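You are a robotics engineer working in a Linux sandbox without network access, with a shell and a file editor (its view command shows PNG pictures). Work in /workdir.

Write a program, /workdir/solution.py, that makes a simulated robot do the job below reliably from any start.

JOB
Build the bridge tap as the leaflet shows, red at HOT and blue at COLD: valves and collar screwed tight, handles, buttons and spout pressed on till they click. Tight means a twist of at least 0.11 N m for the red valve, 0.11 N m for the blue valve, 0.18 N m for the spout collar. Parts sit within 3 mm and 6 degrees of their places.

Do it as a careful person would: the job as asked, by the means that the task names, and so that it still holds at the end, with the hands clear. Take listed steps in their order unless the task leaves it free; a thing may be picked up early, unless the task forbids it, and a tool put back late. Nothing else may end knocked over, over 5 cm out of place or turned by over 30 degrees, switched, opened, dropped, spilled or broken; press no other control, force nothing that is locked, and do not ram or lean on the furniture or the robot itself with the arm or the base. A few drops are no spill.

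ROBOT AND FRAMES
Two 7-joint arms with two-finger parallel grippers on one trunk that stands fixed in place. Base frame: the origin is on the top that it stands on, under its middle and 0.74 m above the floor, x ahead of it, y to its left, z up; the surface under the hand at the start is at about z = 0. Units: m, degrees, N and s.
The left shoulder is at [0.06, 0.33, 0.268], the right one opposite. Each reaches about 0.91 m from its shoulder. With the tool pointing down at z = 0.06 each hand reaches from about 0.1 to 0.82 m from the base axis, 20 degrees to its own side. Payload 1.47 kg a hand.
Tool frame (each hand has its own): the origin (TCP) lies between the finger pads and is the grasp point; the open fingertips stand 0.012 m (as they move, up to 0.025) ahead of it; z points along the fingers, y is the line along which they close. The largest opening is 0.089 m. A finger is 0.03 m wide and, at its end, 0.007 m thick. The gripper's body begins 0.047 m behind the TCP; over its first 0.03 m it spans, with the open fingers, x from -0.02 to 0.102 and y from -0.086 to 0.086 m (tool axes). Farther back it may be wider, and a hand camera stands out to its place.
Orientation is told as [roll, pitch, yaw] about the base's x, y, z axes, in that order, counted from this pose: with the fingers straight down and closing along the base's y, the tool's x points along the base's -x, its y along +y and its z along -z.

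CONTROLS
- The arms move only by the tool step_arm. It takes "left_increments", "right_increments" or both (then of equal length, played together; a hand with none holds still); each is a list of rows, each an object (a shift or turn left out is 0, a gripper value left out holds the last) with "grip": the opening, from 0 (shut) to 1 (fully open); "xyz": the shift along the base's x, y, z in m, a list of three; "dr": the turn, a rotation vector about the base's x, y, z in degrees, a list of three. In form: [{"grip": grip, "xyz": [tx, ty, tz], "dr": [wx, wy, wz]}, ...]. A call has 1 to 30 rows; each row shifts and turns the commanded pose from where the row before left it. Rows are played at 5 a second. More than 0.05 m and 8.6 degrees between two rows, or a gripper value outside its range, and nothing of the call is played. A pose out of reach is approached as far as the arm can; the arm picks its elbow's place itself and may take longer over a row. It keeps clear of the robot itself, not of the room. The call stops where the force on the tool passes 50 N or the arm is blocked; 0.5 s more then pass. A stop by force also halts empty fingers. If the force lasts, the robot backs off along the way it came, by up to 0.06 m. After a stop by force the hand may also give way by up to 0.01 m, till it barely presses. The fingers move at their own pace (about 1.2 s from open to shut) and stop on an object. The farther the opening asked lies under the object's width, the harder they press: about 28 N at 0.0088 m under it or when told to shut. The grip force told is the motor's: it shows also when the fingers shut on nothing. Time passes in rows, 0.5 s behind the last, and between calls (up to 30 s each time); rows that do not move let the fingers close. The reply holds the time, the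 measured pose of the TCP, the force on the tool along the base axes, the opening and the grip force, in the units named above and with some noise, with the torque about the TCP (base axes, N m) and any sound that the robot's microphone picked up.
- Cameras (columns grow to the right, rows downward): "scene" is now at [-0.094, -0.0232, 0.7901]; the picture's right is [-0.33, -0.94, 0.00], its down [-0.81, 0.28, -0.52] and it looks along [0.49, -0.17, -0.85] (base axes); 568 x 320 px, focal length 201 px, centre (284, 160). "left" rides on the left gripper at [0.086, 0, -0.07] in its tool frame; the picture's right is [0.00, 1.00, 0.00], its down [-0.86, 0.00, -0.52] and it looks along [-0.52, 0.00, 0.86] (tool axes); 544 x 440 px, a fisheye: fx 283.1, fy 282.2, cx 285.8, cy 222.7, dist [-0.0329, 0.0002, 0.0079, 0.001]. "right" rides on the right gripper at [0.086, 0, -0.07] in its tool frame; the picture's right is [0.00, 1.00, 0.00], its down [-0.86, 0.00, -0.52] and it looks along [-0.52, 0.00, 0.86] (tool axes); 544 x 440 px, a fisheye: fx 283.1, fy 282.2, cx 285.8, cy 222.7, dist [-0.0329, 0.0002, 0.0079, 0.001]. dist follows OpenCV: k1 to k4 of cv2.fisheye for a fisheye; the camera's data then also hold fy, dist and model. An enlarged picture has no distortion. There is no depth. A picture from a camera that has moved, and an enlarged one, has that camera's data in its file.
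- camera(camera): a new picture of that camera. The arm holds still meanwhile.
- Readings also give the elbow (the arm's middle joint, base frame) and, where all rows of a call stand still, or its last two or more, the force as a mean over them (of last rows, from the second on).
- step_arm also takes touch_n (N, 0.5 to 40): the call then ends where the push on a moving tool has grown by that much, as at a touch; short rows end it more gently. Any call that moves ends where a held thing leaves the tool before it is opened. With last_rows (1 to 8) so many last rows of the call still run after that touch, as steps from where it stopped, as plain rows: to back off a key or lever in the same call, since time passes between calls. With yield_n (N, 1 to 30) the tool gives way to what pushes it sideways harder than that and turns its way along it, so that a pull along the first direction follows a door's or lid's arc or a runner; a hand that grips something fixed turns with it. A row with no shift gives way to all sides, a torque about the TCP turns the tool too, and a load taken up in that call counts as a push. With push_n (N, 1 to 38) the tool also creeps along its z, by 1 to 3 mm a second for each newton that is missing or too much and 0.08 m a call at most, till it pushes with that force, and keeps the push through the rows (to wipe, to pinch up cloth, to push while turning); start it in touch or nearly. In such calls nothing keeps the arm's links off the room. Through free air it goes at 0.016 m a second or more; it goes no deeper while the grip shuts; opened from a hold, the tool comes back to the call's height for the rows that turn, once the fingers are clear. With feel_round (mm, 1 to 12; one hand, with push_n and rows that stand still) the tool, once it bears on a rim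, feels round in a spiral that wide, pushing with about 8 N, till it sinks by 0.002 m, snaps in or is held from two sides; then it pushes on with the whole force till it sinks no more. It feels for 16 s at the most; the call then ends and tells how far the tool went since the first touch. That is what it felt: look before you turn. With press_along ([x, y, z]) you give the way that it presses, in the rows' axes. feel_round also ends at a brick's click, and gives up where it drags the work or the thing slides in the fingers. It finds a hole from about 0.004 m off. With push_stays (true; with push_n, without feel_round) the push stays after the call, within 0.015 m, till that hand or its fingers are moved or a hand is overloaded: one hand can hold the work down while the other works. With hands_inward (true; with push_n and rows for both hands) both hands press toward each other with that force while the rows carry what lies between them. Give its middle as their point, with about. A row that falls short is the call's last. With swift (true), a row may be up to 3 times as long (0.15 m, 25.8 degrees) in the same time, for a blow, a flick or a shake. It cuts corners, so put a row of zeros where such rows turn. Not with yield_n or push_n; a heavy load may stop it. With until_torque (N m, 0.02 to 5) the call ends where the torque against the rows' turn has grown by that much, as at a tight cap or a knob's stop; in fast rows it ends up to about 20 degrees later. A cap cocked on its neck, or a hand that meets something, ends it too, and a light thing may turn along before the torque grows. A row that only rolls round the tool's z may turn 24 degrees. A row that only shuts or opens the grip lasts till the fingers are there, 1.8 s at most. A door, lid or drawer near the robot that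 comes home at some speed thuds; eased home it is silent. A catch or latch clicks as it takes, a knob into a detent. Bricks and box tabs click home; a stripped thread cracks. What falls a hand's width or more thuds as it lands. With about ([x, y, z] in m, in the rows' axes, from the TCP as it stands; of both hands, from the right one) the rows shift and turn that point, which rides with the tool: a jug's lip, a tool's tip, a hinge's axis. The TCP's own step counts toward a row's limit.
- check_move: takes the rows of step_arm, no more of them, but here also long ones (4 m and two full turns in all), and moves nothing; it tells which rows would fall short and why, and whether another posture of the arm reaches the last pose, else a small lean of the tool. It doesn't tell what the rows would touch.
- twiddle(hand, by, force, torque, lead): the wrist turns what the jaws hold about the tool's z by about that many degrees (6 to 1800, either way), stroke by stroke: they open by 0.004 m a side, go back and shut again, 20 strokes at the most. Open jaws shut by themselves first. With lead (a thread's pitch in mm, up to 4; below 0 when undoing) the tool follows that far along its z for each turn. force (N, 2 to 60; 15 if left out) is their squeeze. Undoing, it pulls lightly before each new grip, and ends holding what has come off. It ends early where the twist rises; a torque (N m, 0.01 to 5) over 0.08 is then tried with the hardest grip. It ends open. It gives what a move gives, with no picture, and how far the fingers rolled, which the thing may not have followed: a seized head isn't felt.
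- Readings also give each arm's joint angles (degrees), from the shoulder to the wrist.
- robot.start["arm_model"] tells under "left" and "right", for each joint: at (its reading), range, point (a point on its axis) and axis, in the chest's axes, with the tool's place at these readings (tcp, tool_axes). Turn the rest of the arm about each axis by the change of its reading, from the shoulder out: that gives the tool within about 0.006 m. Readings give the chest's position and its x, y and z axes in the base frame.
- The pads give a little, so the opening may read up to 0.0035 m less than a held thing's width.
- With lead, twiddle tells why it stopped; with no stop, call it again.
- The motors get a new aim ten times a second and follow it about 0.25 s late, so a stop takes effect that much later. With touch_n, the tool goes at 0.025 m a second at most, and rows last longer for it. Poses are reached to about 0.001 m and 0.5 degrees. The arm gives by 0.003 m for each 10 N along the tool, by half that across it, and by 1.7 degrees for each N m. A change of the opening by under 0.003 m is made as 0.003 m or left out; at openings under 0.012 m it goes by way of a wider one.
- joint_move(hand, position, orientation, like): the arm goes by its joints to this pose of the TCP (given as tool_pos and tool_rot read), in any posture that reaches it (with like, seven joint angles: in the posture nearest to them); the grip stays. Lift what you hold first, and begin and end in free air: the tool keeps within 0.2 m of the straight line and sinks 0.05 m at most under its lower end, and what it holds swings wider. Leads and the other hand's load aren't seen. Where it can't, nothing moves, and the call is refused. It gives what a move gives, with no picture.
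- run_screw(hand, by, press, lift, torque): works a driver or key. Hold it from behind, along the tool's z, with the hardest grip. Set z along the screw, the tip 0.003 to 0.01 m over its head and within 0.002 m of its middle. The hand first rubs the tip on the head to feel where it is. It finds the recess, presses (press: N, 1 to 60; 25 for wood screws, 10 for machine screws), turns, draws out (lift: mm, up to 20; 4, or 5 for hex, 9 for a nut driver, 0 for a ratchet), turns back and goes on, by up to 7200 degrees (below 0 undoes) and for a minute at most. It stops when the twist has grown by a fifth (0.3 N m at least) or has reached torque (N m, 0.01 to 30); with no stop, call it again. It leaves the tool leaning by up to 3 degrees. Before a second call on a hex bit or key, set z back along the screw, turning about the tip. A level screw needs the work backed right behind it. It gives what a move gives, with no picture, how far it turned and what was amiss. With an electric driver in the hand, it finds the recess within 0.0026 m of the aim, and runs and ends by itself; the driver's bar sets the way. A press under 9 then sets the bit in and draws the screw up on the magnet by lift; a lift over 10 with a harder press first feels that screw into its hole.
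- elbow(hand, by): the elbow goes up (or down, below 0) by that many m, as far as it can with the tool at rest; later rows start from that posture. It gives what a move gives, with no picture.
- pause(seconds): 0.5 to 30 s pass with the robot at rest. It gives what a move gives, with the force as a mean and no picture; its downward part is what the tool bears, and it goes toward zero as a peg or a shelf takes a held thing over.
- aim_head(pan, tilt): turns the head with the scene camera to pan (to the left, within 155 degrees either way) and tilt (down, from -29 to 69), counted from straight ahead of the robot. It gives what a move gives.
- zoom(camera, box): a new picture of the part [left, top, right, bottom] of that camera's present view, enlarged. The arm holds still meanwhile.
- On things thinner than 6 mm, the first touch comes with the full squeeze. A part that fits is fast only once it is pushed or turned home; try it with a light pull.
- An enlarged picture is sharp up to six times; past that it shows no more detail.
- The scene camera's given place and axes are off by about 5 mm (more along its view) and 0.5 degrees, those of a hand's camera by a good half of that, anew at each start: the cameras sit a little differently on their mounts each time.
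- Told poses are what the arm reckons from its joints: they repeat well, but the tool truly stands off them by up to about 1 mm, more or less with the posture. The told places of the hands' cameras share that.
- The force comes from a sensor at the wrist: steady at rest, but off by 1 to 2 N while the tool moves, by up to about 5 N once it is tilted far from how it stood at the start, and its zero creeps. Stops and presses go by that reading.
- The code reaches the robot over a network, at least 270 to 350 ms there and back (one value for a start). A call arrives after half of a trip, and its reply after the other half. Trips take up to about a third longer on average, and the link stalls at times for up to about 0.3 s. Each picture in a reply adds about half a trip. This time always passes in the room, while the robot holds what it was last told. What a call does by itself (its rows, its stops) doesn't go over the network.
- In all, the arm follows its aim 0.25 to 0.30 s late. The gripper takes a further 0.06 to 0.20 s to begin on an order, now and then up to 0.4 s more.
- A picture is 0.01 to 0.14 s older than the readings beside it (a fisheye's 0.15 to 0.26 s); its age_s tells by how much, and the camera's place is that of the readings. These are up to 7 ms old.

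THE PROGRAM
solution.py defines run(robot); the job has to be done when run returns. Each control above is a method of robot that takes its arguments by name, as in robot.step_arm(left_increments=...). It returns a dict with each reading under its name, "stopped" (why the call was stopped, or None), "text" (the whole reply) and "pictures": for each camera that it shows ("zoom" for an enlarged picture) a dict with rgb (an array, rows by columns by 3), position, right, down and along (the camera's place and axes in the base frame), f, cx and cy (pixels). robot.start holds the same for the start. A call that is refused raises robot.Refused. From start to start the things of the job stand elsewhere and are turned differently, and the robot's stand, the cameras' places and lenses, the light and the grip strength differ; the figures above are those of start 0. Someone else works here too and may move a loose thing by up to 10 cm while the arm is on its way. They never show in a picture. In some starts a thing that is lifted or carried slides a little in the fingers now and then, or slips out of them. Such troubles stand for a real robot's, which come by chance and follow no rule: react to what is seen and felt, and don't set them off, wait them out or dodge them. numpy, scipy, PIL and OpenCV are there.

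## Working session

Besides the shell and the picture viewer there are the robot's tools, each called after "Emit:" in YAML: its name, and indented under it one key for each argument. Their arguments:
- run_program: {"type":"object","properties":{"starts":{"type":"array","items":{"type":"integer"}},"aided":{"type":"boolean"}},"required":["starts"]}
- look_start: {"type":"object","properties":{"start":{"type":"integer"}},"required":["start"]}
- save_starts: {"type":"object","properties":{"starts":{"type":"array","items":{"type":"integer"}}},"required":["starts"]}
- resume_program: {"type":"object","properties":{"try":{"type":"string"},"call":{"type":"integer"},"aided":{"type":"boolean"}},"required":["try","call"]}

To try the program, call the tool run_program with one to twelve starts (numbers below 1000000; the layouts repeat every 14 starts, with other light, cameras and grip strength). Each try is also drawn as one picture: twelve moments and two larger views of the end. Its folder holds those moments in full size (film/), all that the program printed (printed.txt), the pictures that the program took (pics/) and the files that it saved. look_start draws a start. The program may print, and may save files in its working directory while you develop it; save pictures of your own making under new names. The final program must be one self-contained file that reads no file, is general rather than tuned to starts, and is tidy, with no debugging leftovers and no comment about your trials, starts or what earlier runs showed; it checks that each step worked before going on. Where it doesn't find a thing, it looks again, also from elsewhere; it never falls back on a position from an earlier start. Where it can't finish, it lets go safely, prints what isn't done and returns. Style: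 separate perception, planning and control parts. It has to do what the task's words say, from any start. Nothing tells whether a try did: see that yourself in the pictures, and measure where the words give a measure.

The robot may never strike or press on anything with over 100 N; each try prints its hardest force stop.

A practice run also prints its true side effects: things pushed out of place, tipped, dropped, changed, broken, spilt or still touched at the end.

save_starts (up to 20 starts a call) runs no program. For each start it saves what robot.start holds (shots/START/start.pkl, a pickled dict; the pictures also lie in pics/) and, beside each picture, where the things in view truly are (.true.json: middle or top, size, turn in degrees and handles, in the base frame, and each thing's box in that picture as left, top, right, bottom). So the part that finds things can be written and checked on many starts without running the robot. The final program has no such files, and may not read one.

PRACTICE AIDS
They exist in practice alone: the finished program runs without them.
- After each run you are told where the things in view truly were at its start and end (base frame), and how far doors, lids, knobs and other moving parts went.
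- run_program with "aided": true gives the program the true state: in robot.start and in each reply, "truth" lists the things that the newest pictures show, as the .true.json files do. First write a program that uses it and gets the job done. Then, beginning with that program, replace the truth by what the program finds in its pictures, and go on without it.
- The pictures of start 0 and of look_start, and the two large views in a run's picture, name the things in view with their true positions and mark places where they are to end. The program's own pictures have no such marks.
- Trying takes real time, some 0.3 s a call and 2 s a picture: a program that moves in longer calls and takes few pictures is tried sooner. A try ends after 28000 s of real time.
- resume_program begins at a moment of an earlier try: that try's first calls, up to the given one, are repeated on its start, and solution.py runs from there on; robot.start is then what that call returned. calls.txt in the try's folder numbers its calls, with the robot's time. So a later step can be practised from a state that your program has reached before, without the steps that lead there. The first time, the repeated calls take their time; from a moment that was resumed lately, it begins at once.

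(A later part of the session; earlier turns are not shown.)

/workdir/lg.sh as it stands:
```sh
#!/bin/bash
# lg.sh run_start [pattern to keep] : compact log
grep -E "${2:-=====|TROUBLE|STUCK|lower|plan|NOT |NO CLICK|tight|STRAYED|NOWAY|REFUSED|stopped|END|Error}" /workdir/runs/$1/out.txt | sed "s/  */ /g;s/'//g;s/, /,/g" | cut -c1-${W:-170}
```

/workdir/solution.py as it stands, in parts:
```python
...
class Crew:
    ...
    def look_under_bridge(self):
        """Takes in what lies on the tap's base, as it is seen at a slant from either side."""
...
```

```bash
cd /workdir; for s in 0 3 5 2 1; do echo "== $s"; W=130 ./lg.sh 070_start$s "=====|TROUBLE|NOT THERE|NOT AS|BOARD|GIVE|SETUP fell|INJECT|NOWAY|UNDER|SWEEP|END|Error" | head -70; done
```

```text
== 0
 85.0 ===== blue valve at COLD
 163.6 INJECT board [286.7 -294.6 83.7] 0.025
 191.8 SETUP fell off
 191.8 ===== nylon bush
 251.2 INJECT board [293.3 -301.2 51.9] 0.004
 369.0 NOT THERE
 464.7 NOT THERE
 548.9 TROUBLE the right hand met something [_run,fetch,pick,creep] call 239
 554.0 NOWAY [ -5. -29. 23. 170. 17. 38. -130.] [-18. 37. -3. 93. -13. 93. 116.] 6.1s [-0.0028 0.03 ]
 554.0 NOWAY [ -5. -29. 23. 170. 17. 38. -130.] [ -11. 12. 4. 129. 21. 32. -115.] 4.8s [-0.0028 0.03 ]
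 554.0 NOWAY [ -5. -29. 23. 170. 17. 38. -130.] [ -4. 5. 15. 135. -2. 40. -32.] 4.6s [-0.0028 0.03 ]
 574.7 NOWAY [ -5. -29. 23. 170. 17. 38. -130.] [-18. 37. -4. 93. -13. 93. 116.] 6.2s [-0.0027 0.03 ]
 574.7 NOWAY [ -5. -29. 23. 170. 17. 38. -130.] [ -11. 12. 4. 129. 21. 32. -115.] 4.6s [-0.0027 0.03 ]
 574.7 NOWAY [ -5. -29. 23. 170. 17. 38. -130.] [ -4. 5. 15. 135. -2. 40. -32.] 5.1s [-0.0027 0.03 ]
 595.5 NOWAY [ -4. -28. 23. 170. 16. 38. -130.] [-17. 37. -4. 93. -13. 93. 116.] 6.1s [-0.0026 0.03 ]
 595.5 NOWAY [ -4. -28. 23. 170. 16. 38. -130.] [ -11. 12. 4. 129. 21. 32. -115.] 4.0s [-0.0026 0.03 ]
 595.5 NOWAY [ -4. -28. 23. 170. 16. 38. -130.] [ -4. 5. 15. 135. -2. 40. -32.] 3.6s [-0.0026 0.03 ]
 613.7 NOWAY [ -4. -29. 23. 170. 16. 38. -130.] [ -55. -25. -10. 117. 25. 98. -107.] 4.1s [-0.0025 0.03 ]
 613.7 NOWAY [ -4. -29. 23. 170. 16. 38. -130.] [-80. -15. 0. 105. 0. 88. 0.] 4.7s [-0.0025 0.03 ]
 613.7 NOWAY [ -4. -29. 23. 170. 16. 38. -130.] [-80. -15. 0. 105. 0. 88. 0.] 5.5s [-0.0025 0.03 ]
 631.3 NOWAY [ -4. -29. 23. 170. 16. 38. -130.] [ -55. -25. -10. 117. 25. 98. -107.] 4.6s [-0.0026 0.03 ]
 631.3 NOWAY [ -4. -29. 23. 170. 16. 38. -130.] [-80. -15. 0. 105. 0. 88. 0.] 5.8s [-0.0026 0.03 ]
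 631.3 NOWAY [ -4. -29. 23. 170. 16. 38. -130.] [-80. -15. 0. 105. 0. 88. 0.] 5.6s [-0.0026 0.03 ]
 651.0 NOWAY [ -4. -29. 23. 170. 16. 38. -130.] [ -55. -25. -10. 117. 25. 98. -107.] 5.4s [-0.0026 0.03 ]
 651.0 NOWAY [ -4. -29. 23. 170. 16. 38. -130.] [-80. -15. 0. 105. 0. 88. 0.] 5.8s [-0.0026 0.03 ]
 651.0 NOWAY [ -4. -29. 23. 170. 16. 38. -130.] [-80. -15. 0. 105. 0. 88. 0.] 6.2s [-0.0026 0.03 ]
 651.0 UNDER
 670.7 NOWAY [ -4. -29. 23. 170. 16. 38. -130.] [ -35. -28. -27. 154. 4. 78. -148.] 4.2s [-0.0028 0.03 ]
 676.6 NOWAY [ -4. -29. 23. 170. 16. 38. -130.] [ 42. -6. 15. 142. -36. 56. 125.] 5.4s [-0.0028 0.03 ]
 676.6 NOWAY [ -4. -29. 23. 170. 16. 38. -130.] [-80. -15. 0. 105. 0. 88. 0.] 6.3s [-0.0028 0.03 ]
 676.6 NOWAY [ -4. -29. 23. 170. 16. 38. -130.] [-80. -15. 0. 105. 0. 88. 0.] 6.6s [-0.0028 0.03 ]
 698.5 NOWAY [ -4. -29. 23. 170. 16. 38. -130.] [ -55. -25. -10. 117. 25. 98. -107.] 5.5s [-0.0028 0.03 ]
 698.5 NOWAY [ -4. -29. 23. 170. 16. 38. -130.] [-80. -15. 0. 105. 0. 88. 0.] 6.3s [-0.0028 0.03 ]
 698.5 NOWAY [ -4. -29. 23. 170. 16. 38. -130.] [-80. -15. 0. 105. 0. 88. 0.] 6.1s [-0.0028 0.03 ]
 719.8 NOWAY [ -4. -29. 23. 170. 16. 38. -130.] [ 28. 9. -4. 101. -10. 99. 160.] 5.0s [-0.0028 0.03 ]
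 719.8 NOWAY [ -4. -29. 23. 170. 16. 38. -130.] [-80. -15. 0. 105. 0. 88. 0.] 6.0s [-0.0028 0.03 ]
 719.8 NOWAY [ -4. -29. 23. 170. 16. 38. -130.] [-80. -15. 0. 105. 0. 88. 0.] 5.8s [-0.0028 0.03 ]
 740.1 NOWAY [ -4. -29. 23. 170. 16. 38. -130.] [ -6. -0. 3. 113. 20. 91. -142.] 4.5s [-0.0028 0.03 ]
 740.1 NOWAY [ -4. -29. 23. 170. 16. 38. -130.] [-80. -15. 0. 105. 0. 88. 0.] 6.2s [-0.0028 0.03 ]
 740.1 NOWAY [ -4. -29. 23. 170. 16. 38. -130.] [-80. -15. 0. 105. 0. 88. 0.] 6.2s [-0.0028 0.03 ]
 760.1 NOWAY [ -4. -29. 23. 170. 16. 38. -130.] [ -52. -27. 3. 146. -145. -68. 70.] 5.7s [-0.0028 0.03 ]
 760.1 NOWAY [ -4. -29. 23. 170. 16. 38. -130.] [-80. -15. 0. 105. 0. 88. 0.] 6.5s [-0.0028 0.03 ]
 760.1 NOWAY [ -4. -29. 23. 170. 16. 38. -130.] [-80. -15. 0. 105. 0. 88. 0.] 6.3s [-0.0028 0.03 ]
 760.1 UNDER
 780.9 NOWAY [ -4. -29. 23. 170. 16. 38. -130.] [ -40. -29. -22. 155. 6. 79. -150.] 4.4s [-0.0026 0.03 ]
 786.8 NOWAY [ -4. -29. 23. 170. 16. 38. -130.] [ -2. 17. 4. 112. 22. 75. -144.] 4.8s [-0.0026 0.03 ]
 786.8 NOWAY [ -4. -29. 23. 170. 16. 38. -130.] [-80. -15. 0. 105. 0. 88. 0.] 6.4s [-0.0026 0.03 ]
 786.8 NOWAY [ -4. -29. 23. 170. 16. 38. -130.] [-80. -15. 0. 105. 0. 88. 0.] 6.8s [-0.0026 0.03 ]
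 808.3 NOWAY [ -4. -29. 23. 170. 16. 38. -130.] [ -6. -0. 3. 113. 20. 91. -142.] 4.3s [-0.0026 0.03 ]
 808.3 NOWAY [ -4. -29. 23. 170. 16. 38. -130.] [-80. -15. 0. 105. 0. 88. 0.] 5.7s [-0.0026 0.03 ]
 808.3 NOWAY [ -4. -29. 23. 170. 16. 38. -130.] [-80. -15. 0. 105. 0. 88. 0.] 5.7s [-0.0026 0.03 ]
 808.3 TROUBLE the nylon bush was not found [_run,fetch,locate] call 261
 830.2 NOWAY [ -4. -28. 23. 170. 16. 38. -130.] [-17. 37. -4. 93. -13. 93. 116.] 5.8s [-0.0027 0.03 ]
 830.2 NOWAY [ -4. -28. 23. 170. 16. 38. -130.] [ -11. 12. 4. 129. 21. 32. -115.] 4.5s [-0.0027 0.03 ]
 830.2 NOWAY [ -4. -28. 23. 170. 16. 38. -130.] [ -4. 5. 15. 135. -2. 40. -32.] 4.5s [-0.0027 0.03 ]
 850.1 NOWAY [ -4. -28. 22. 169. 16. 39. -130.] [-19. 37. -2. 93. -14. 93. 117.] 6.0s [-0.0027 0.03 ]
 850.1 NOWAY [ -4. -28. 22. 169. 16. 39. -130.] [ -4. 12. -3. 129. 23. 32. -117.] 4.4s [-0.0027 0.03 ]
 850.1 NOWAY [ -4. -28. 22. 169. 16. 39. -130.] [ -4. 5. 15. 135. -2. 40. -32.] 4.4s [-0.0027 0.03 ]
 870.0 NOWAY [ -4. -28. 22. 169. 16. 39. -130.] [-17. 37. -4. 93. -13. 93. 116.] 6.2s [-0.0029 0.03 ]
 870.0 NOWAY [ -4. -28. 22. 169. 16. 39. -130.] [ -4. 12. -3. 129. 23. 32. -117.] 4.8s [-0.0029 0.03 ]
 870.0 NOWAY [ -4. -28. 22. 169. 16. 39. -130.] [ -4. 5. 15. 135. -2. 40. -32.] 4.9s [-0.0029 0.03 ]
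 890.1 NOWAY [ -4. -28. 22. 169. 16. 39. -130.] [ -55. -25. -10. 117. 25. 98. -107.] 5.2s [-0.0028 0.03 ]
 890.1 NOWAY [ -4. -28. 22. 169. 16. 39. -130.] [-80. -15. 0. 105. 0. 88. 0.] 5.8s [-0.0028 0.03 ]
 890.1 NOWAY [ -4. -28. 22. 169. 16. 39. -130.] [-80. -15. 0. 105. 0. 88. 0.] 6.3s [-0.0028 0.03 ]
 911.0 NOWAY [ -4. -28. 22. 169. 16. 39. -130.] [ -55. -25. -10. 117. 25. 98. -107.] 5.5s [-0.0027 0.03 ]
 911.0 NOWAY [ -4. -28. 22. 169. 16. 39. -130.] [-80. -15. 0. 105. 0. 88. 0.] 6.2s [-0.0027 0.03 ]
 911.0 NOWAY [ -4. -28. 22. 169. 16. 39. -130.] [-80. -15. 0. 105. 0. 88. 0.] 6.1s [-0.0027 0.03 ]
 932.4 NOWAY [ -4. -28. 22. 169. 16. 39. -130.] [ -55. -25. -10. 117. 25. 98. -107.] 5.1s [-0.0027 0.03 ]
 932.4 NOWAY [ -4. -28. 22. 169. 16. 39. -130.] [-80. -15. 0. 105. 0. 88. 0.] 6.3s [-0.0027 0.03 ]
 932.4 NOWAY [ -4. -28. 22. 169. 16. 39. -130.] [-80. -15. 0. 105. 0. 88. 0.] 6.0s [-0.0027 0.03 ]
== 3
 83.1 ===== blue valve at COLD
 125.6 TROUBLE the blue valve did not come between the fingers as it should [_run,fetch,pick] call 60
 132.2 ===== nylon bush
 201.7 INJECT board [368.5 -281.1 51.7] 0.004
 251.1 UNDER
 380.1 UNDER
 426.9 TROUBLE the nylon bush was not found [_run,locate] call 180
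 433.4 ===== red valve at HOT
 515.3 INJECT board [325.9 -241.2 128.5] 0.07
 545.3 SWEEP left push lean 30 [-26.1 -26.2 -0.0]
 564.2 INJECT pushed under
 638.7 OFF THE BOARD red valve
 638.7 ===== valve shroud at HOT
 693.2 TROUBLE the left hand fell short [_run,let_go,creep] call 296
 698.0 ===== spout collar
 766.4 INJECT board [376.1 -287.0 107.8] 0.004
 824.5 SETUP fell off
 824.5 ===== blue index button at COLD
 926.4 INJECT board [280.7 -288.8 82.4] 0.045
 985.3 SWEEP right push lean 60 [29.4 29.6 0.0]
1004.4 INJECT pushed under
1111.7 OFF THE BOARD blue index button
1119.2 END troubles 0 MB [597,167] cpu 440
== 5
 53.5 ===== blue valve at COLD
 132.4 INJECT board [266.0 -201.7 84.3] 0.025
 157.5 SWEEP right push lean 45 [-29.0 -0.0 -0.0]
 176.2 INJECT pushed under
 247.3 OFF THE BOARD blue valve
 247.3 ===== nylon bush
 313.4 INJECT board [262.7 -153.8 100.2] 0.004
 366.6 UNDER
 588.9 TROUBLE the nylon bush was not found [_run,locate] call 277
 603.5 ===== red valve at HOT
 672.5 TROUBLE the right hand fell short [_run,fetch,pick,creep] call 290
 676.2 ===== valve shroud at HOT
 754.6 INJECT board [266.5 -185.4 58.9] 0.004
 814.0 SWEEP right push lean 30 [-43.1 -0.0 -0.0]
 833.7 INJECT pushed under
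 939.2 OFF THE BOARD valve shroud
 939.2 ===== spout collar
1031.7 INJECT board [263.3 -198.4 95.5] 0.004
1106.6 SETUP fell off
1106.6 ===== blue index button at COLD
1196.4 INJECT board [195.3 -175.0 62.8] 0.025
1276.5 SETUP fell off
1296.7 END troubles 0 MB [312,283] cpu 578
== 2
 84.4 ===== blue valve at COLD
 152.6 INJECT board [263.2 -199.7 84.0] 0.025
 179.7 SWEEP right push lean 45 [-25.3 0.0 -0.0]
 199.2 INJECT pushed under
 300.7 TROUBLE the blue valve slipped out of the fingers [_run,fetch,pick,glide,move,play,checked] call 136
 375.9 OFF THE BOARD blue valve
 375.9 ===== nylon bush
 445.0 INJECT board [253.3 -206.0 112.8] 0.07
 483.6 SETUP fell off
 483.6 ===== red valve at HOT
 556.0 INJECT board [259.7 -197.1 83.1] 0.012
 575.6 SETUP fell off
 575.6 ===== valve shroud at HOT
 657.0 INJECT board [193.2 -197.1 57.1] 0.012
 752.7 SWEEP left push lean 30 [37.6 -0.0 0.0]
 775.6 INJECT pushed under
 882.0 SWEEP right push lean 60 [-12.6 3.4 0.0]
1025.0 OFF THE BOARD valve shroud
1025.0 ===== spout collar
1075.5 TROUBLE the right hand fell short [_run,let_go,creep] call 464
1079.4 ===== blue index button at COLD
1141.4 INJECT board [257.3 -212.6 82.7] 0.045
1220.9 SETUP fell off
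1234.6 END troubles 0 MB [581,199] cpu 486
== 1
 94.2 ===== blue valve at COLD
 161.3 INJECT board [264.6 -88.0 71.0] 0.012
 186.6 SWEEP right push lean 30 [-31.2 0.1 -0.0]
 207.9 INJECT pushed under
 313.6 OFF THE BOARD blue valve
 313.6 ===== nylon bush
 368.5 INJECT board [260.7 -4.8 51.9] 0.004
 413.7 UNDER
 578.3 UNDER
 640.1 TROUBLE the nylon bush was not found [_run,locate] call 262
 648.0 ===== red valve at HOT
 723.4 INJECT board [196.1 -34.6 113.8] 0.07
 820.8 SWEEP left push lean 60 [-24.0 0.0 0.0]
 904.2 OFF THE BOARD red valve
 904.2 ===== valve shroud at HOT
 983.8 INJECT board [265.1 -33.5 57.7] 0.012
1045.4 SWEEP left push lean 30 [-36.0 0.1 -0.0]
1067.1 INJECT pushed under
1155.0 OFF THE BOARD valve shroud
1155.0 ===== spout collar
1222.4 INJECT board [264.3 -32.6 105.3] 0.004
1312.7 SETUP fell off
1312.7 ===== blue index button at COLD
1385.7 INJECT board [265.5 -10.0 83.6] 0.045
1427.1 SETUP fell off
1448.4 END troubles 0 MB [306,152] cpu 605
```

```bash
cd /workdir
c(){ sed "s/  */ /g;s/'//g;s/, /,/g"; }; sed -n '/251.2 INJECT/,/554.0/p' runs/070_start0/out.txt | c | cut -c1-200; c < runs/070_start0/moves.txt | awk '$1>=236 && $1<=246' | cut -c1-300; echo; c < runs/070_start3/moves.txt | awk '$1>=291 && $1<=298' | cut -c1-300; echo; c < runs/070_start5/moves.txt | awk '$1>=287 && $1<=291' | cut -c1-300; echo;  c < runs/070_start2/moves.txt | awk '$1>=459 && $1<=465' | cut -c1-300
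```

```text
 251.2 INJECT board [293.3 -301.2 51.9] 0.004
 260.2 view 32 3.6s spout collar 1.76,red valve 1.57,nylon bush(fallen) 1.47 | missing 
 267.3 view 33 3.2s spout collar 1.77,red button 1.82,red valve 0.52,nylon bush(fallen) 1.51 | missing 
 290.1 reconsider [34,35] nylon bush tilt 80 -> (tilt 81,[307.1 -277.7 43.9],1.50) 6.1s
 290.1 LOCATED tilt 81 truth ([307.0 -279.0 44.0],[-0.1 -1.3 0.1],81)
 300.7 view 36 3.6s spout collar 1.77,red valve 0.55,nylon bush(fallen) 1.51 | missing 
 307.6 view 37 2.7s spout collar 1.77,red valve 1.61,red button 1.83,nylon bush(fallen) 1.42 | missing 
 327.6 reconsider [38,39,40] nylon bush tilt 79 -> (tilt 81,[307.2 -277.8 43.9],1.50) 8.7s
 327.6 LOCATED tilt 81 truth ([307.0 -279.0 44.0],[-0.2 -1.2 0.1],81)
 327.6 NO PLAN [307.2 -277.8 43.9] 95.6s
 327.6 DRAG [307.2 -277.8 43.9]
 369.0 reconsider [41] nylon bush tilt 81 -> None 0.4s
 369.0 NOT THERE
 382.1 view 42 3.7s spout collar 1.75,red button 1.81,red valve 0.47,nylon bush(fallen) 0.70 | missing 
 389.2 view 43 2.9s spout collar 1.76,red valve 1.59,red button 1.83,nylon bush(fallen) 1.39 | missing 
 423.8 reconsider [44,45,46] nylon bush tilt 81 -> (tilt 81,[307.0 -279.6 43.9],1.50) 6.6s
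 423.8 LOCATED tilt 81 truth ([307.0 -279.0 44.0],[-0.0 0.6 0.1],81)
 423.8 NO PLAN [307.0 -279.6 43.9] 93.6s
 423.8 DRAG [307.0 -279.6 43.9]
 464.7 reconsider [47] nylon bush tilt 81 -> None 0.4s
 464.7 NOT THERE
 476.4 view 48 3.9s spout collar 1.75,red button 1.81,nylon bush(fallen) 0.70 | missing 
 483.8 view 49 2.6s spout collar 1.76,red valve 1.62,red button 1.83,nylon bush(fallen) 0.49 | missing 
 503.0 reconsider [50,51,52] nylon bush tilt 82 -> (tilt 45,[307.0 -277.0 47.2],1.50) 10.6s
 503.0 LOCATED tilt 45 truth ([307.0 -279.0 44.0],[-0.0 -2.0 -3.2],81)
 503.0 plan [307.0 -277.0 47.2] tilt 45 right RELAY>45 cost 3.1 gap 45.6 lean 0/45 70.2s
 541.4 again [0.0 0.0 0.0][0.0 0.0 0.0]
 548.9 TROUBLE the right hand met something [_run,fetch,pick,creep] call 239
 554.0 held 54 [-2.9 0.0 -3.2][-0.0 2.7 -0.0] 0.12
236 543.0 step r (1,{xyz: [0.0,0.0,-0.0],dr: [0.0,0.0,-0.0]}) | [0.3052,-0.2707,0.1281] [0.4,-0.3,-49.9] lag [2.0 1.7 3.8][0.0 -0.5 0.1] F [0.1,0.0,0.3] M [0.02,0.02,-0.03] 0.0461 0.1 [ -5. -40. 21. 167. 17. 52. -130.] 
237 545.9 step r (10,{xyz: [0.0,0.0,-0.005],dr: [0.0,0.0,-0.0]}) {touch_n: 7} | [0.3029,-0.2718,0.0743] [0.2,0.1,-49.9] lag [-0.3 0.6 -0.0][0.2 -0.1 0.1] F [0.3,-0.3,0.2] M [0.06,0.05,-0.02] 0.0461 0.0 [ -5. -30. 23. 171. 19. 38. -130.] 
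238 547.6 step r (1,{grip: 0.0}) | [0.305,-0.2701,0.0749] [-0.4,0.0,-49.7] lag [1.8 2.3 0.6][-0.3 0.3 0.3] F [5.9,6.1,0.2] M [-0.19,0.35,0.12] 0.0304 27.6 [ -5. -29. 24. 170. 18. 38. -129.] 
239 548.9 step r (7,{xyz: [-0.0034,-0.0034,0.0004],dr: [0.0,0.0,0.0]}) {touch_n: 7} | [0.3097,-0.2679,0.0793] [-0.5,-0.3,-48.7] lag [30.4 28.4 2.0][-0.6 0.2 1.3] F [7.6,4.1,3.5] M [-0.12,0.33,0.43] 0.0209 28.2 [ -5. -29. 24. 169. 17. 39. -129.] stopped in row 2 (right hand): the force on the tool ch
240 550.8 step l (5,{}) | [0.3338,0.2821,0.3997] [0.2,1.9,169.9] lag [-0.1 0.4 -0.4][-0.2 0.1 -0.1] F [0.1,-0.1,0.6] M [0.01,0.01,0.0] 0.0157 0.0 [ 9. -38. 0. 122. 0. 94. -0.] 
241 552.6 step r (5,{}) | [0.3097,-0.2678,0.0792] [-0.1,-0.2,-48.7] lag [6.5 4.6 4.9][-0.2 -0.1 1.3] F [7.3,4.8,6.5] M [-0.12,0.37,0.49] 0.0209 28.0 [ -5. -29. 23. 170. 17. 38. -129.] 
242 554.0 step r (10,{xyz: [0.0,0.0,0.005],dr: [0.0,0.0,0.0]}) {touch_n: 15} | [0.3097,-0.2678,0.0793] [-0.3,-0.3,-48.0] lag [0.0 0.0 -49.9][-0.2 0.1 0.7] F [0.9,-0.5,0.5] M [-0.03,0.12,0.33] 0.0203 28.1 [ -5. -29. 23. 170. 17. 38. -130.] stopped in row 3 (right hand): the force on the tool changed 
244 573.2 step r (5,{}) | [0.3097,-0.2678,0.0793] [-0.3,-0.3,-47.8] lag [0.0 0.0 -0.0][-0.2 0.1 0.9] F [0.5,-0.3,0.5] M [-0.06,0.07,0.43] 0.0203 27.9 [ -5. -29. 23. 170. 17. 38. -130.] 
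245 574.7 step r (10,{xyz: [0.0,0.0,0.005],dr: [-0.0208,0.0083,0.0899]}) {touch_n: 15} | [0.3097,-0.2678,0.0793] [-0.4,-0.4,-47.4] lag [0.0 0.0 -50.0][-0.1 0.0 0.4] F [0.4,-0.1,0.4] M [-0.06,0.04,0.47] 0.0203 28.4 [ -5. -29. 23. 170. 17. 38. -130.] stopped in row 2 (right hand): the force on the too

291 684.9 step l (10,{xyz: [-0.0,-0.0,-0.005],dr: [-0.0,-0.0,-0.0]}) {touch_n: 3} | [0.3895,-0.2732,0.1082] [-0.3,45.8,45.1] lag [2.9 2.4 47.7][-0.2 -0.1 0.2] F [-0.3,0.7,-1.3] M [-0.1,-0.03,0.09] 0.036 27.8 [ 40. 50. 14. 73. 41. 61. -108.] stopped in row 3 (left hand): the force on the tool changed
292 686.4 step l (3,{xyz: [0.0029,0.0024,-0.0001],dr: [0.0,0.0,0.0]}) | [0.3925,-0.2709,0.1082] [-0.4,45.8,45.1] lag [3.0 2.3 0.0][-0.3 -0.1 0.3] F [-0.8,0.8,-1.1] M [-0.13,-0.04,0.11] 0.036 28.2 [ 39. 50. 14. 73. 41. 61. -108.] 
293 688.4 step l (2,{grip: 0.4054}) | [0.3925,-0.2711,0.1082] [-0.4,45.8,45.0] lag [3.0 2.1 0.0][-0.3 -0.1 0.2] F [-0.9,0.8,-0.2] M [-0.12,-0.04,0.11] 0.0357 0.1 [ 39. 50. 14. 73. 41. 61. -108.] thud 
294 689.8 step l (2,{grip: 0.4392}) | [0.3924,-0.271,0.1082] [-0.4,45.8,45.0] lag [2.9 2.2 0.0][-0.3 -0.1 0.2] F [-0.9,0.9,-0.2] M [-0.14,-0.06,0.12] 0.0383 0.1 [ 39. 50. 14. 73. 41. 61. -108.] 
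295 691.3 step l (2,{grip: 0.5574}) | [0.3925,-0.271,0.1081] [-0.4,45.8,45.1] lag [3.0 2.2 -0.1][-0.3 -0.1 0.3] F [-0.8,0.9,-0.4] M [-0.15,-0.02,0.11] 0.0496 0.1 [ 39. 50. 14. 73. 41. 61. -108.] 
296 693.2 step l (5,{xyz: [0.0014,0.0014,0.0046],dr: [0.0,0.0,0.0]}) {touch_n: 7} | [0.3996,-0.2642,0.1313] [-0.4,45.8,45.0] lag [3.2 2.1 0.1][-0.3 -0.1 0.2] F [-0.9,0.8,-0.5] M [-0.15,-0.03,0.11] 0.0496 0.1 [ 38. 48. 14. 73. 40. 63. -107.] 
297 695.2 step l (5,{}) | [0.3994,-0.2643,0.1311] [-0.4,45.8,45.0] lag [3.0 2.0 -0.1][-0.3 -0.1 0.2] F [-0.9,0.8,-0.5] M [-0.15,-0.03,0.1] 0.0496 0.0 [ 38. 48. 14. 73. 40. 63. -107.] 
298 698.0 step r (5,{}) | [0.1301,-0.726,0.3983] [-0.2,2.0,100.0] lag [0.3 -0.2 0.1][0.0 -0.2 0.0] F [-0.1,0.0,-1.1] M [-0.01,-0.03,0.0] 0.0159 0.1 [-79. -15. -1. 105. -0. 88. 0.] 

287 651.1 step r (1,{grip: 0.3919}) | [0.2033,0.0513,0.1157] [0.4,-29.9,-63.7] lag [0.7 -0.5 0.5][0.0 -0.0 0.1] F [-0.2,-0.1,0.4] M [0.04,-0.02,0.03] 0.0348 0.0 [ 81. 15. -2. 118. -18. 72. -28.] 
289 671.5 step r (1,{xyz: [-0.0056,0.013,-0.0023],dr: [-0.1195,0.2269,0.0004]}) | [0.2,0.0579,0.1147] [0.4,-29.9,-63.7] lag [2.9 -7.0 1.8][0.1 -0.3 0.1] F [-0.4,-0.1,0.3] M [0.04,-0.04,0.06] 0.0348 0.1 [ 81. 16. -2. 116. -18. 73. -28.] 
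290 672.5 step r (14,{xyz: [0.0003,-0.0006,-0.0047],dr: [-0.0095,0.019,-0.0044]}) {touch_n: 7} | [0.1998,0.0577,0.1126] [0.4,-29.9,-63.7] lag [-4.9 8.0 63.4][0.1 -0.3 0.1] F [-0.4,-0.2,-0.2] M [0.02,-0.06,0.07] 0.0348 0.0 [ 81. 16. -2. 116. -18. 73. -28.] 
291 674.4 step l (5,{}) | [0.3441,0.614,0.3983] [-0.1,2.1,-135.1] lag [0.3 -0.2 0.1][0.1 -0.0 -0.1] F [0.1,-0.1,0.0] M [0.05,0.0,0.02] 0.016 0.1 [-43. -15. -1. 105. -0. 88. 0.] 

459 1067.4 step r (10,{xyz: [0.0,0.0,-0.005],dr: [-0.0,-0.0,0.0]}) {touch_n: 3} | [0.2752,-0.233,0.1231] [-0.2,-14.9,179.9] lag [2.9 2.0 50.9][0.1 -0.6 -0.1] F [1.4,1.0,-0.6] M [0.01,0.08,0.0] 0.0407 25.6 [ 21. -27. -1. 159. 5. 62. 17.] stopped in row 2 (right hand): the force on the tool changed by
460 1068.9 step r (3,{xyz: [0.0029,0.002,0.0009],dr: [0.0,0.0,0.0]}) | [0.2786,-0.2317,0.1238] [-0.2,-14.9,179.9] lag [3.4 1.3 0.7][0.1 -0.6 -0.1] F [0.8,0.2,-0.4] M [-0.03,0.1,0.02] 0.0407 25.6 [ 21. -26. -1. 158. 5. 62. 17.] 
461 1070.9 step r (2,{grip: 0.4583}) | [0.2786,-0.2318,0.1238] [-0.2,-14.9,179.9] lag [3.4 1.2 0.7][0.1 -0.6 -0.1] F [0.9,0.2,0.4] M [-0.04,0.11,0.02] 0.0412 0.0 [ 21. -26. -1. 158. 5. 62. 17.] 
462 1072.2 step r (2,{grip: 0.4921}) | [0.2786,-0.2318,0.1238] [-0.2,-14.9,179.9] lag [3.4 1.2 0.7][0.1 -0.6 -0.1] F [0.9,0.2,0.3] M [-0.04,0.11,0.02] 0.044 0.1 [ 21. -26. -1. 158. 5. 62. 17.] 
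463 1073.6 step r (2,{grip: 0.6059}) | [0.2786,-0.2318,0.1237] [-0.2,-14.9,179.9] lag [3.4 1.2 0.6][0.1 -0.6 -0.1] F [0.8,0.3,0.4] M [-0.06,0.09,0.02] 0.054 0.0 [ 21. -26. -1. 158. 5. 62. 17.] 
464 1075.5 step r (5,{xyz: [0.0007,-0.0,0.005],dr: [0.0,0.0,0.0]}) {touch_n: 7} | [0.2817,-0.2313,0.1487] [-0.2,-14.8,179.9] lag [3.1 1.7 0.8][0.1 -0.7 -0.1] F [0.7,0.3,-0.2] M [-0.05,0.11,0.03] 0.054 0.0 [ 21. -28. -1. 155. 5. 67. 17.] 
465 1077.5 step l (5,{}) | [0.3889,0.5602,0.3982] [0.0,2.2,-145.2] lag [-0.5 -0.2 0.2][0.1 -0.2 -0.2] F [-0.2,0.1,-0.3] M [-0.01,-0.04,0.02] 0.016 0.1 [-34. -15. -0. 105. -0. 88. 0.] 
```

```bash
cd /workdir && ls && wc -l src/* && cp solution_plain_065.py solution.py && ls -d src_* && diff -rq src src_ctx17a
```

```text
P_cam.pkl
P_tool.pkl
c1.py
c2.py
c3.py
c4.py
c5.py
calib.py
carve.py
carve2.py
crop.py
ctx.sh
dev.py
ds.py
e1.py
e2.py
e3.py
e4.py
e5.py
e6.py
ed.py
exp
fix.pkl
held.py
inj.sh
inj5.sh
jm.pkl
jm.py
lay.py
lg.sh
m.png
m1.png
m2.png
mk.sh
mock.py
mont.py
mounts.pkl
mv.sh
o1.txt
o2.txt
o3.txt
o4.txt
o_0.txt
o_1.txt
o_2.txt
o_5.txt
ov.py
p.out
p.prof
p1.py
p2.py
p3.py
p4.py
pics
probe_out.pkl
r1.pkl
r2.pkl
rp.py
runs
seg.sh
shots
solution.py
solution_plain_045.py
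solution_plain_054.py
solution_plain_065.py
src
src_ctx10
src_ctx11
src_ctx12
src_ctx13
src_ctx14
src_ctx14b
src_ctx15
src_ctx15b
src_ctx16a
src_ctx16b
src_ctx17a
src_ctx3
src_ctx5
src_ctx6
src_ctx7
src_ctx8
start0
t1.py
t10.py
t11.py
t12.py
t13.py
t14.py
t2.py
t20.py
t21.py
t22.py
t23.py
t24.py
t25.py
t26.py
t27.py
t28.py
t29.py
t3.py
t30.py
t31.py
t32.py
t33.py
t34.py
t35.py
t36.py
t37.py
t38.py
t39.py
t4.py
t40.py
t41.py
t42.py
t43.py
t44.py
t45.py
t46.py
t47.py
t48.py
t49.py
t5.py
t50.py
t51.py
t52.py
t53.py
t54.py
t6.py
t60.py
t61.py
t62.py
t63.py
t64.py
t65.py
t66.out
t66.py
t67.py
t68.py
t69.py
t7.py
t70.py
t71.py
t72.py
t73.py
t74.py
t75.py
t76.py
t77.py
t78.py
t79.py
t8.py
t80.py
t81.py
t82.py
t83.py
t84.py
t85.py
t86.py
t87.py
t88.py
t89.py
t9.py
t90.py
t91.py
   290 src/a_head.py
   249 src/b_parts.py
    51 src/b_room.py
   276 src/c_vision.py
    50 src/d_table.py
   352 src/d_zfind.py
   271 src/d_zworld.py
   208 src/e_arm.py
   149 src/f_plan.py
   279 src/g_grasp.py
    55 src/g_look.py
   256 src/h_control.py
   203 src/i_crew.py
   503 src/j_job.py
  3192 total
src_ctx10
src_ctx11
src_ctx12
src_ctx13
src_ctx14
src_ctx14b
src_ctx15
src_ctx15b
src_ctx16a
src_ctx16b
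src_ctx17a
src_ctx3
src_ctx5
src_ctx6
src_ctx7
src_ctx8
Files src/d_zfind.py and src_ctx17a/d_zfind.py differ
Files src/d_zworld.py and src_ctx17a/d_zworld.py differ
Files src/e_arm.py and src_ctx17a/e_arm.py differ
Files src/f_plan.py and src_ctx17a/f_plan.py differ
Files src/h_control.py and src_ctx17a/h_control.py differ
Files src/i_crew.py and src_ctx17a/i_crew.py differ
Files src/j_job.py and src_ctx17a/j_job.py differ
```

```bash
cd /workdir && cp -r src src_ctx18a && diff -ru src_ctx17a src
```

```text
diff -ru src_ctx17a/d_zfind.py src/d_zfind.py
--- src_ctx17a/d_zfind.py	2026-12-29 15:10:52.591729632 +0000
+++ src/d_zfind.py	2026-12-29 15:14:38.613452452 +0000
@@ -160,8 +160,8 @@
 def refined(views, thing, others, slacks=()):
     """A thing moved from a rough pose to where its edges are in the views, after a search as wide as each slack."""
     shape, T, screens = thing.kind.shape, thing.place, [other.screen for other in others]
-    lower_end = apply(T, [UP * thing.kind.height * (T[2, 2] < -0.3)])
-    floor = floor_under(lower_end, thing.kind, T[2, 2] > 0.94, others)[0]
+    bearing = shape.middle if abs(T[2, 2]) < 0.3 else UP * thing.kind.height * (T[2, 2] < 0)
+    floor = floor_under(apply(T, [bearing]), thing.kind, T[2, 2] > 0.94, others)[0]
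     for slack in slacks:
         offsets = np.linspace(-slack, slack, 11)
         steps = np.array(list(itertools.product(offsets, offsets, [0], [0], [0], offsets / shape.radius)))
@@ -281,7 +281,7 @@
 def likely_poses(evidences, guess, rests):
     """The ways in which a thing may rest so near where it is thought to; each as a list of how each view has it."""
     kind, near = guess.kind, guess.middle
-    if kind is SPOUT and usual(guess):
+    if kind.bed:
         yield [refined([evidence.view], guess, evidence.things, (0.004,)) for evidence in evidences]
     foot = near * (1, 1, 0) + UP * floor_under(near[None], kind, False, evidences[0].things)
     for tilt, roll in rests:
diff -ru src_ctx17a/d_zworld.py src/d_zworld.py
--- src_ctx17a/d_zworld.py	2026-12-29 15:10:52.591849692 +0000
+++ src/d_zworld.py	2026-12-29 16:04:02.091339496 +0000
@@ -88,8 +88,8 @@
         return [kind for kind in BLOCKS + PARTS if len(self.known(kind)) < self.needed(kind)]
 
     def upset(self, thing):
-        """Whether a thing may be resting in a way that one view cannot tell from another."""
-        return thing.kind in self.fallen and bool(thing.kind.falls)
+        """Whether a thing may be resting in a way that one view cannot tell from another, or has left in doubt."""
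+        return thing.kind in self.fallen and (bool(thing.kind.falls) or thing.trust < 1)
 
     def forget(self, thing):
         self.loose = [other for other in self.loose if other is not thing]
@@ -171,7 +171,7 @@
                 rests = kind.rests + ((kind.falls or kind.leans) if kind in self.fallen else ())
                 found += sightings([evidence], kind, rests, self.table, evidence.things)
             won += winners(evidence, found)
-        for kind in (kind for kind in PARTS if kind in self.fallen and kind.falls):
+        for kind in (kind for kind in PARTS if kind in self.fallen):
             if sum(thing.kind is kind for thing in evidence.things) < kind.count:
                 won += strays(evidence, kind, self.table)
         won = [new for new in won if not any(old.trust > new.trust and overlap(old, new) for old in kept)]
diff -ru src_ctx17a/e_arm.py src/e_arm.py
--- src_ctx17a/e_arm.py	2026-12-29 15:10:52.591643303 +0000
+++ src/e_arm.py	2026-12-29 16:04:02.089498261 +0000
@@ -167,7 +167,7 @@
     capsules = [((89, 0, -79), (89, 0, -79), 23), ((75, 0, -90), (40, 0, -115), 10),
                 ((-46, 0, -82), (-46, 0, -98), 22), ((0, -14, -112), (0, 14, -112), 38),
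                 ((0, -42, -146), (0, 42, -146), 15), ((0, -18, -82), (0, 18, -82), 33),
-                ((0, -26, -62), (0, 26, -62), 23)]
+                ((0, -26, -62), (0, 26, -62), 23), ((19, -28, -56), (19, 28, -56), 12)]
     for side in (-1, 1):
         knee = (0, side * (35 + 44 * np.sin(swing)), -91 + 44 * np.cos(swing))
         capsules += [((0, side * (half + 6), tip - 19), (0, side * (half + 10), tip - 44), 9.5),
diff -ru src_ctx17a/f_plan.py src/f_plan.py
--- src_ctx17a/f_plan.py	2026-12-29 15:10:52.591625998 +0000
+++ src/f_plan.py	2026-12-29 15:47:12.303427917 +0000
@@ -66,11 +66,11 @@
         hubs[..., 6] = np.linspace(start[6], goal[6], 5)
         return np.vstack([*stones, *hubs, np.linspace(start, goal, 5)[1:-1]])
 
-    def route(self, start, goal, rng):
+    def route(self, start, goal, trail, rng):
         """Postures from start to goal between which the joints can go straight, or None.
 
-        The way is the shortest through a net of postures. Till the net holds one, it is widened at random
-        and less clearance is asked for.
+        The way is the shortest through a net of postures. Till the net holds one, it is widened, by the trail
+        along which the arm has come and at random, and less clearance is asked for.
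         """
         nodes, new, tested = np.array([start, goal]), self.stepping_stones(start, goal), {}
         for spread, wish in ((0.05, 15), (0.08, 15), (0.04, 8), (0.12, 8), (0.03, 2), (0.08, 2), (0.2, 2), (0.1, 2)):
@@ -79,7 +79,8 @@
             if way is not None:
                 return way
             parents = np.r_[(0, 1) * 8, rng.integers(len(nodes), size=20)]
-            new = nodes[parents] + rng.normal(0, spread, (len(parents), 7)) / JOINT_SWEEP
+            new = np.vstack([nodes[parents] + rng.normal(0, spread, (len(parents), 7)) / JOINT_SWEEP, *trail])
+            trail = ()
         return None
 
     def shortest(self, nodes, wish, tested):
diff -ru src_ctx17a/h_control.py src/h_control.py
--- src_ctx17a/h_control.py	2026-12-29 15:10:52.591531469 +0000
+++ src/h_control.py	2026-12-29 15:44:01.958529754 +0000
@@ -31,11 +31,12 @@
 class Hand:
     """One arm with its gripper and its camera.
 
-    target is the pose that the tool was last told, and load the thing that it holds, placed in the tool frame.
+    target is the pose that the tool was last told, load the thing that it holds, placed in the tool frame,
+    and trail the postures by which the arm has come.
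     """
 
     def __init__(self, link, side):
-        self.link, self.side, self.load = link, side, None
+        self.link, self.side, self.load, self.trail = link, side, None, collections.deque(maxlen=24)
         start = link.robot.start
         self.arm = Arm(start["arm_model"][side], pose(start["chest position"], np.transpose(start["chest axes"])))
         self.lens = start["pictures"][side]
@@ -113,14 +114,11 @@
     def creep(self, goal, leeway=0.0):
         """Moves the tool gently to a pose; nothing should be in its way, unless within a leeway of that pose."""
         met = self.glide(goal, 0.005, touch_n=7)
-        miss = np.linalg.norm((self.tool - goal)[:3, 3])
-        if met and miss > leeway:
-            raise Trouble(f"the {self.side} hand met something")
+        if np.linalg.norm((self.tool - goal)[:3, 3]) > (leeway if met else 0.003):
+            self.arm.balked.append(goal)
+            raise Trouble(f"the {self.side} hand " + ("met something" if met else "fell short"))
         if met:
             self.shift((backed(self.tool, 0.001) - self.target)[:3, 3])
-        elif miss > 0.003:
-            self.arm.balked.append(goal)
-            raise Trouble(f"the {self.side} hand fell short")
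 
     def shift(self, shift):
         self.move(np.r_[shift, 0, 0, 0], rest=2)
@@ -172,6 +170,7 @@
         """Follows a route in hops so short that the joints go straight; false if the arm strayed from it."""
         postures = [posture for a, b in zip(route, route[1:])
                     for posture in np.linspace(a, b, 2 + int(np.abs(b - a) @ JOINT_SWEEP / hop))[1:]]
+        self.trail.extend(route[:-1])
         followed = all(self.swing(posture) for posture in postures)
         self.play([{}])
         return followed
diff -ru src_ctx17a/i_crew.py src/i_crew.py
--- src_ctx17a/i_crew.py	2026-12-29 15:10:52.591755380 +0000
+++ src/i_crew.py	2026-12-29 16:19:28.991929404 +0000
@@ -23,7 +23,8 @@
     def travel(self, hand, posture):
         load = cover_of(*hand.load.screen) if hand.load else None
         for hop in (0.9, 0.5, 0.3, 0.2):
-            route = self.space(hand, hand.gap, hand.other.spheres, load).route(hand.joints, posture, self.rng)
+            space = self.space(hand, hand.gap, hand.other.spheres, load)
+            route = space.route(hand.joints, posture, hand.trail, self.rng)
             if route is None:
                 break
             with contextlib.suppress(Refusal):
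@@ -114,6 +115,16 @@
             views.append(self.look_near(self.hands, point, radius, offsets))
         return [view for view in views if view]
 
+    def look_under_bridge(self):
+        """Takes in what lies on the tap's base, as it is seen at a slant from either side."""
+        tap = self.world.tap.place
+        for side in (-1, 1):
+            offsets = np.array([tap[:3, :3] @ (side * out, along, height)
+                                for out, height in ((0.2, 0.22), (0.15, 0.2)) for along in self.rng.normal(0, 0.06, 4)])
+            view = self.look_near(self.hands, tap[:3, 3] + UP * 0.04, 0.13, offsets)
+            if view:
+                self.world.update(view)
+
     def read_labels(self):
         """Looks at the four corners of the tap's base, where its labels may be."""
         world, turn = self.world, self.rng.uniform(0, 60)
@@ -154,10 +165,10 @@
         """A thing as it is seen from near by, and from several sides if it may have fallen; or None."""
         found = [new for new in self.inspect(thing.middle) if new.kind is thing.kind]
         best = max(found, key=lambda new: new.trust - 4 * apart(new.middle, thing.middle), default=None)
+        thing = best or thing
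         if not self.world.upset(thing):
             return best
-        best = best or thing
-        return self.world.reconsider(self.look_round(best.middle, thing.kind.shape.radius + 0.035), best)
+        return self.world.reconsider(self.look_round(thing.middle, thing.kind.shape.radius + 0.035), thing)
 
     def locate(self, kind, choice=0, looks=14):
         """A loose thing of a kind, freshly seen from near by."""
@@ -176,6 +187,8 @@
                 thing.trust -= 1
                 if thing.trust < -0.5:
                     world.forget(thing)
+            elif kind in world.fallen and count % 5 == 3:
+                self.look_under_bridge()
             elif hints and count % 3 != 1:
                 checked.append(hints[0])
                 self.inspect(hints[0])
diff -ru src_ctx17a/j_job.py src/j_job.py
--- src_ctx17a/j_job.py	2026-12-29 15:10:52.591778696 +0000
+++ src/j_job.py	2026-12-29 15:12:22.734235072 +0000
@@ -47,10 +47,10 @@
         view = hand.look(thing.middle, max(0.07, thing.kind.shape.radius))
         if share_seen(view, thing, self.world.built) < 0.5 * share_seen(view, thing, []):
             return thing
-        if self.world.upset(thing):
+        found = [] if self.world.upset(thing) else [seen for seen in self.world.update(view) if seen.kind is thing.kind]
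+        if thing in self.world.loose:
             seen = self.world.reconsider([view], thing)
         else:
-            found = [seen for seen in self.world.update(view) if seen.kind is thing.kind]
             seen = min(found, key=lambda seen: apart(seen.middle, thing.middle), default=None)
         if seen is None or apart(seen.middle, thing.middle) > (0.05 if seen.trust > 1 else 0.012):
             self.crew.wonder_about(thing.middle)
```

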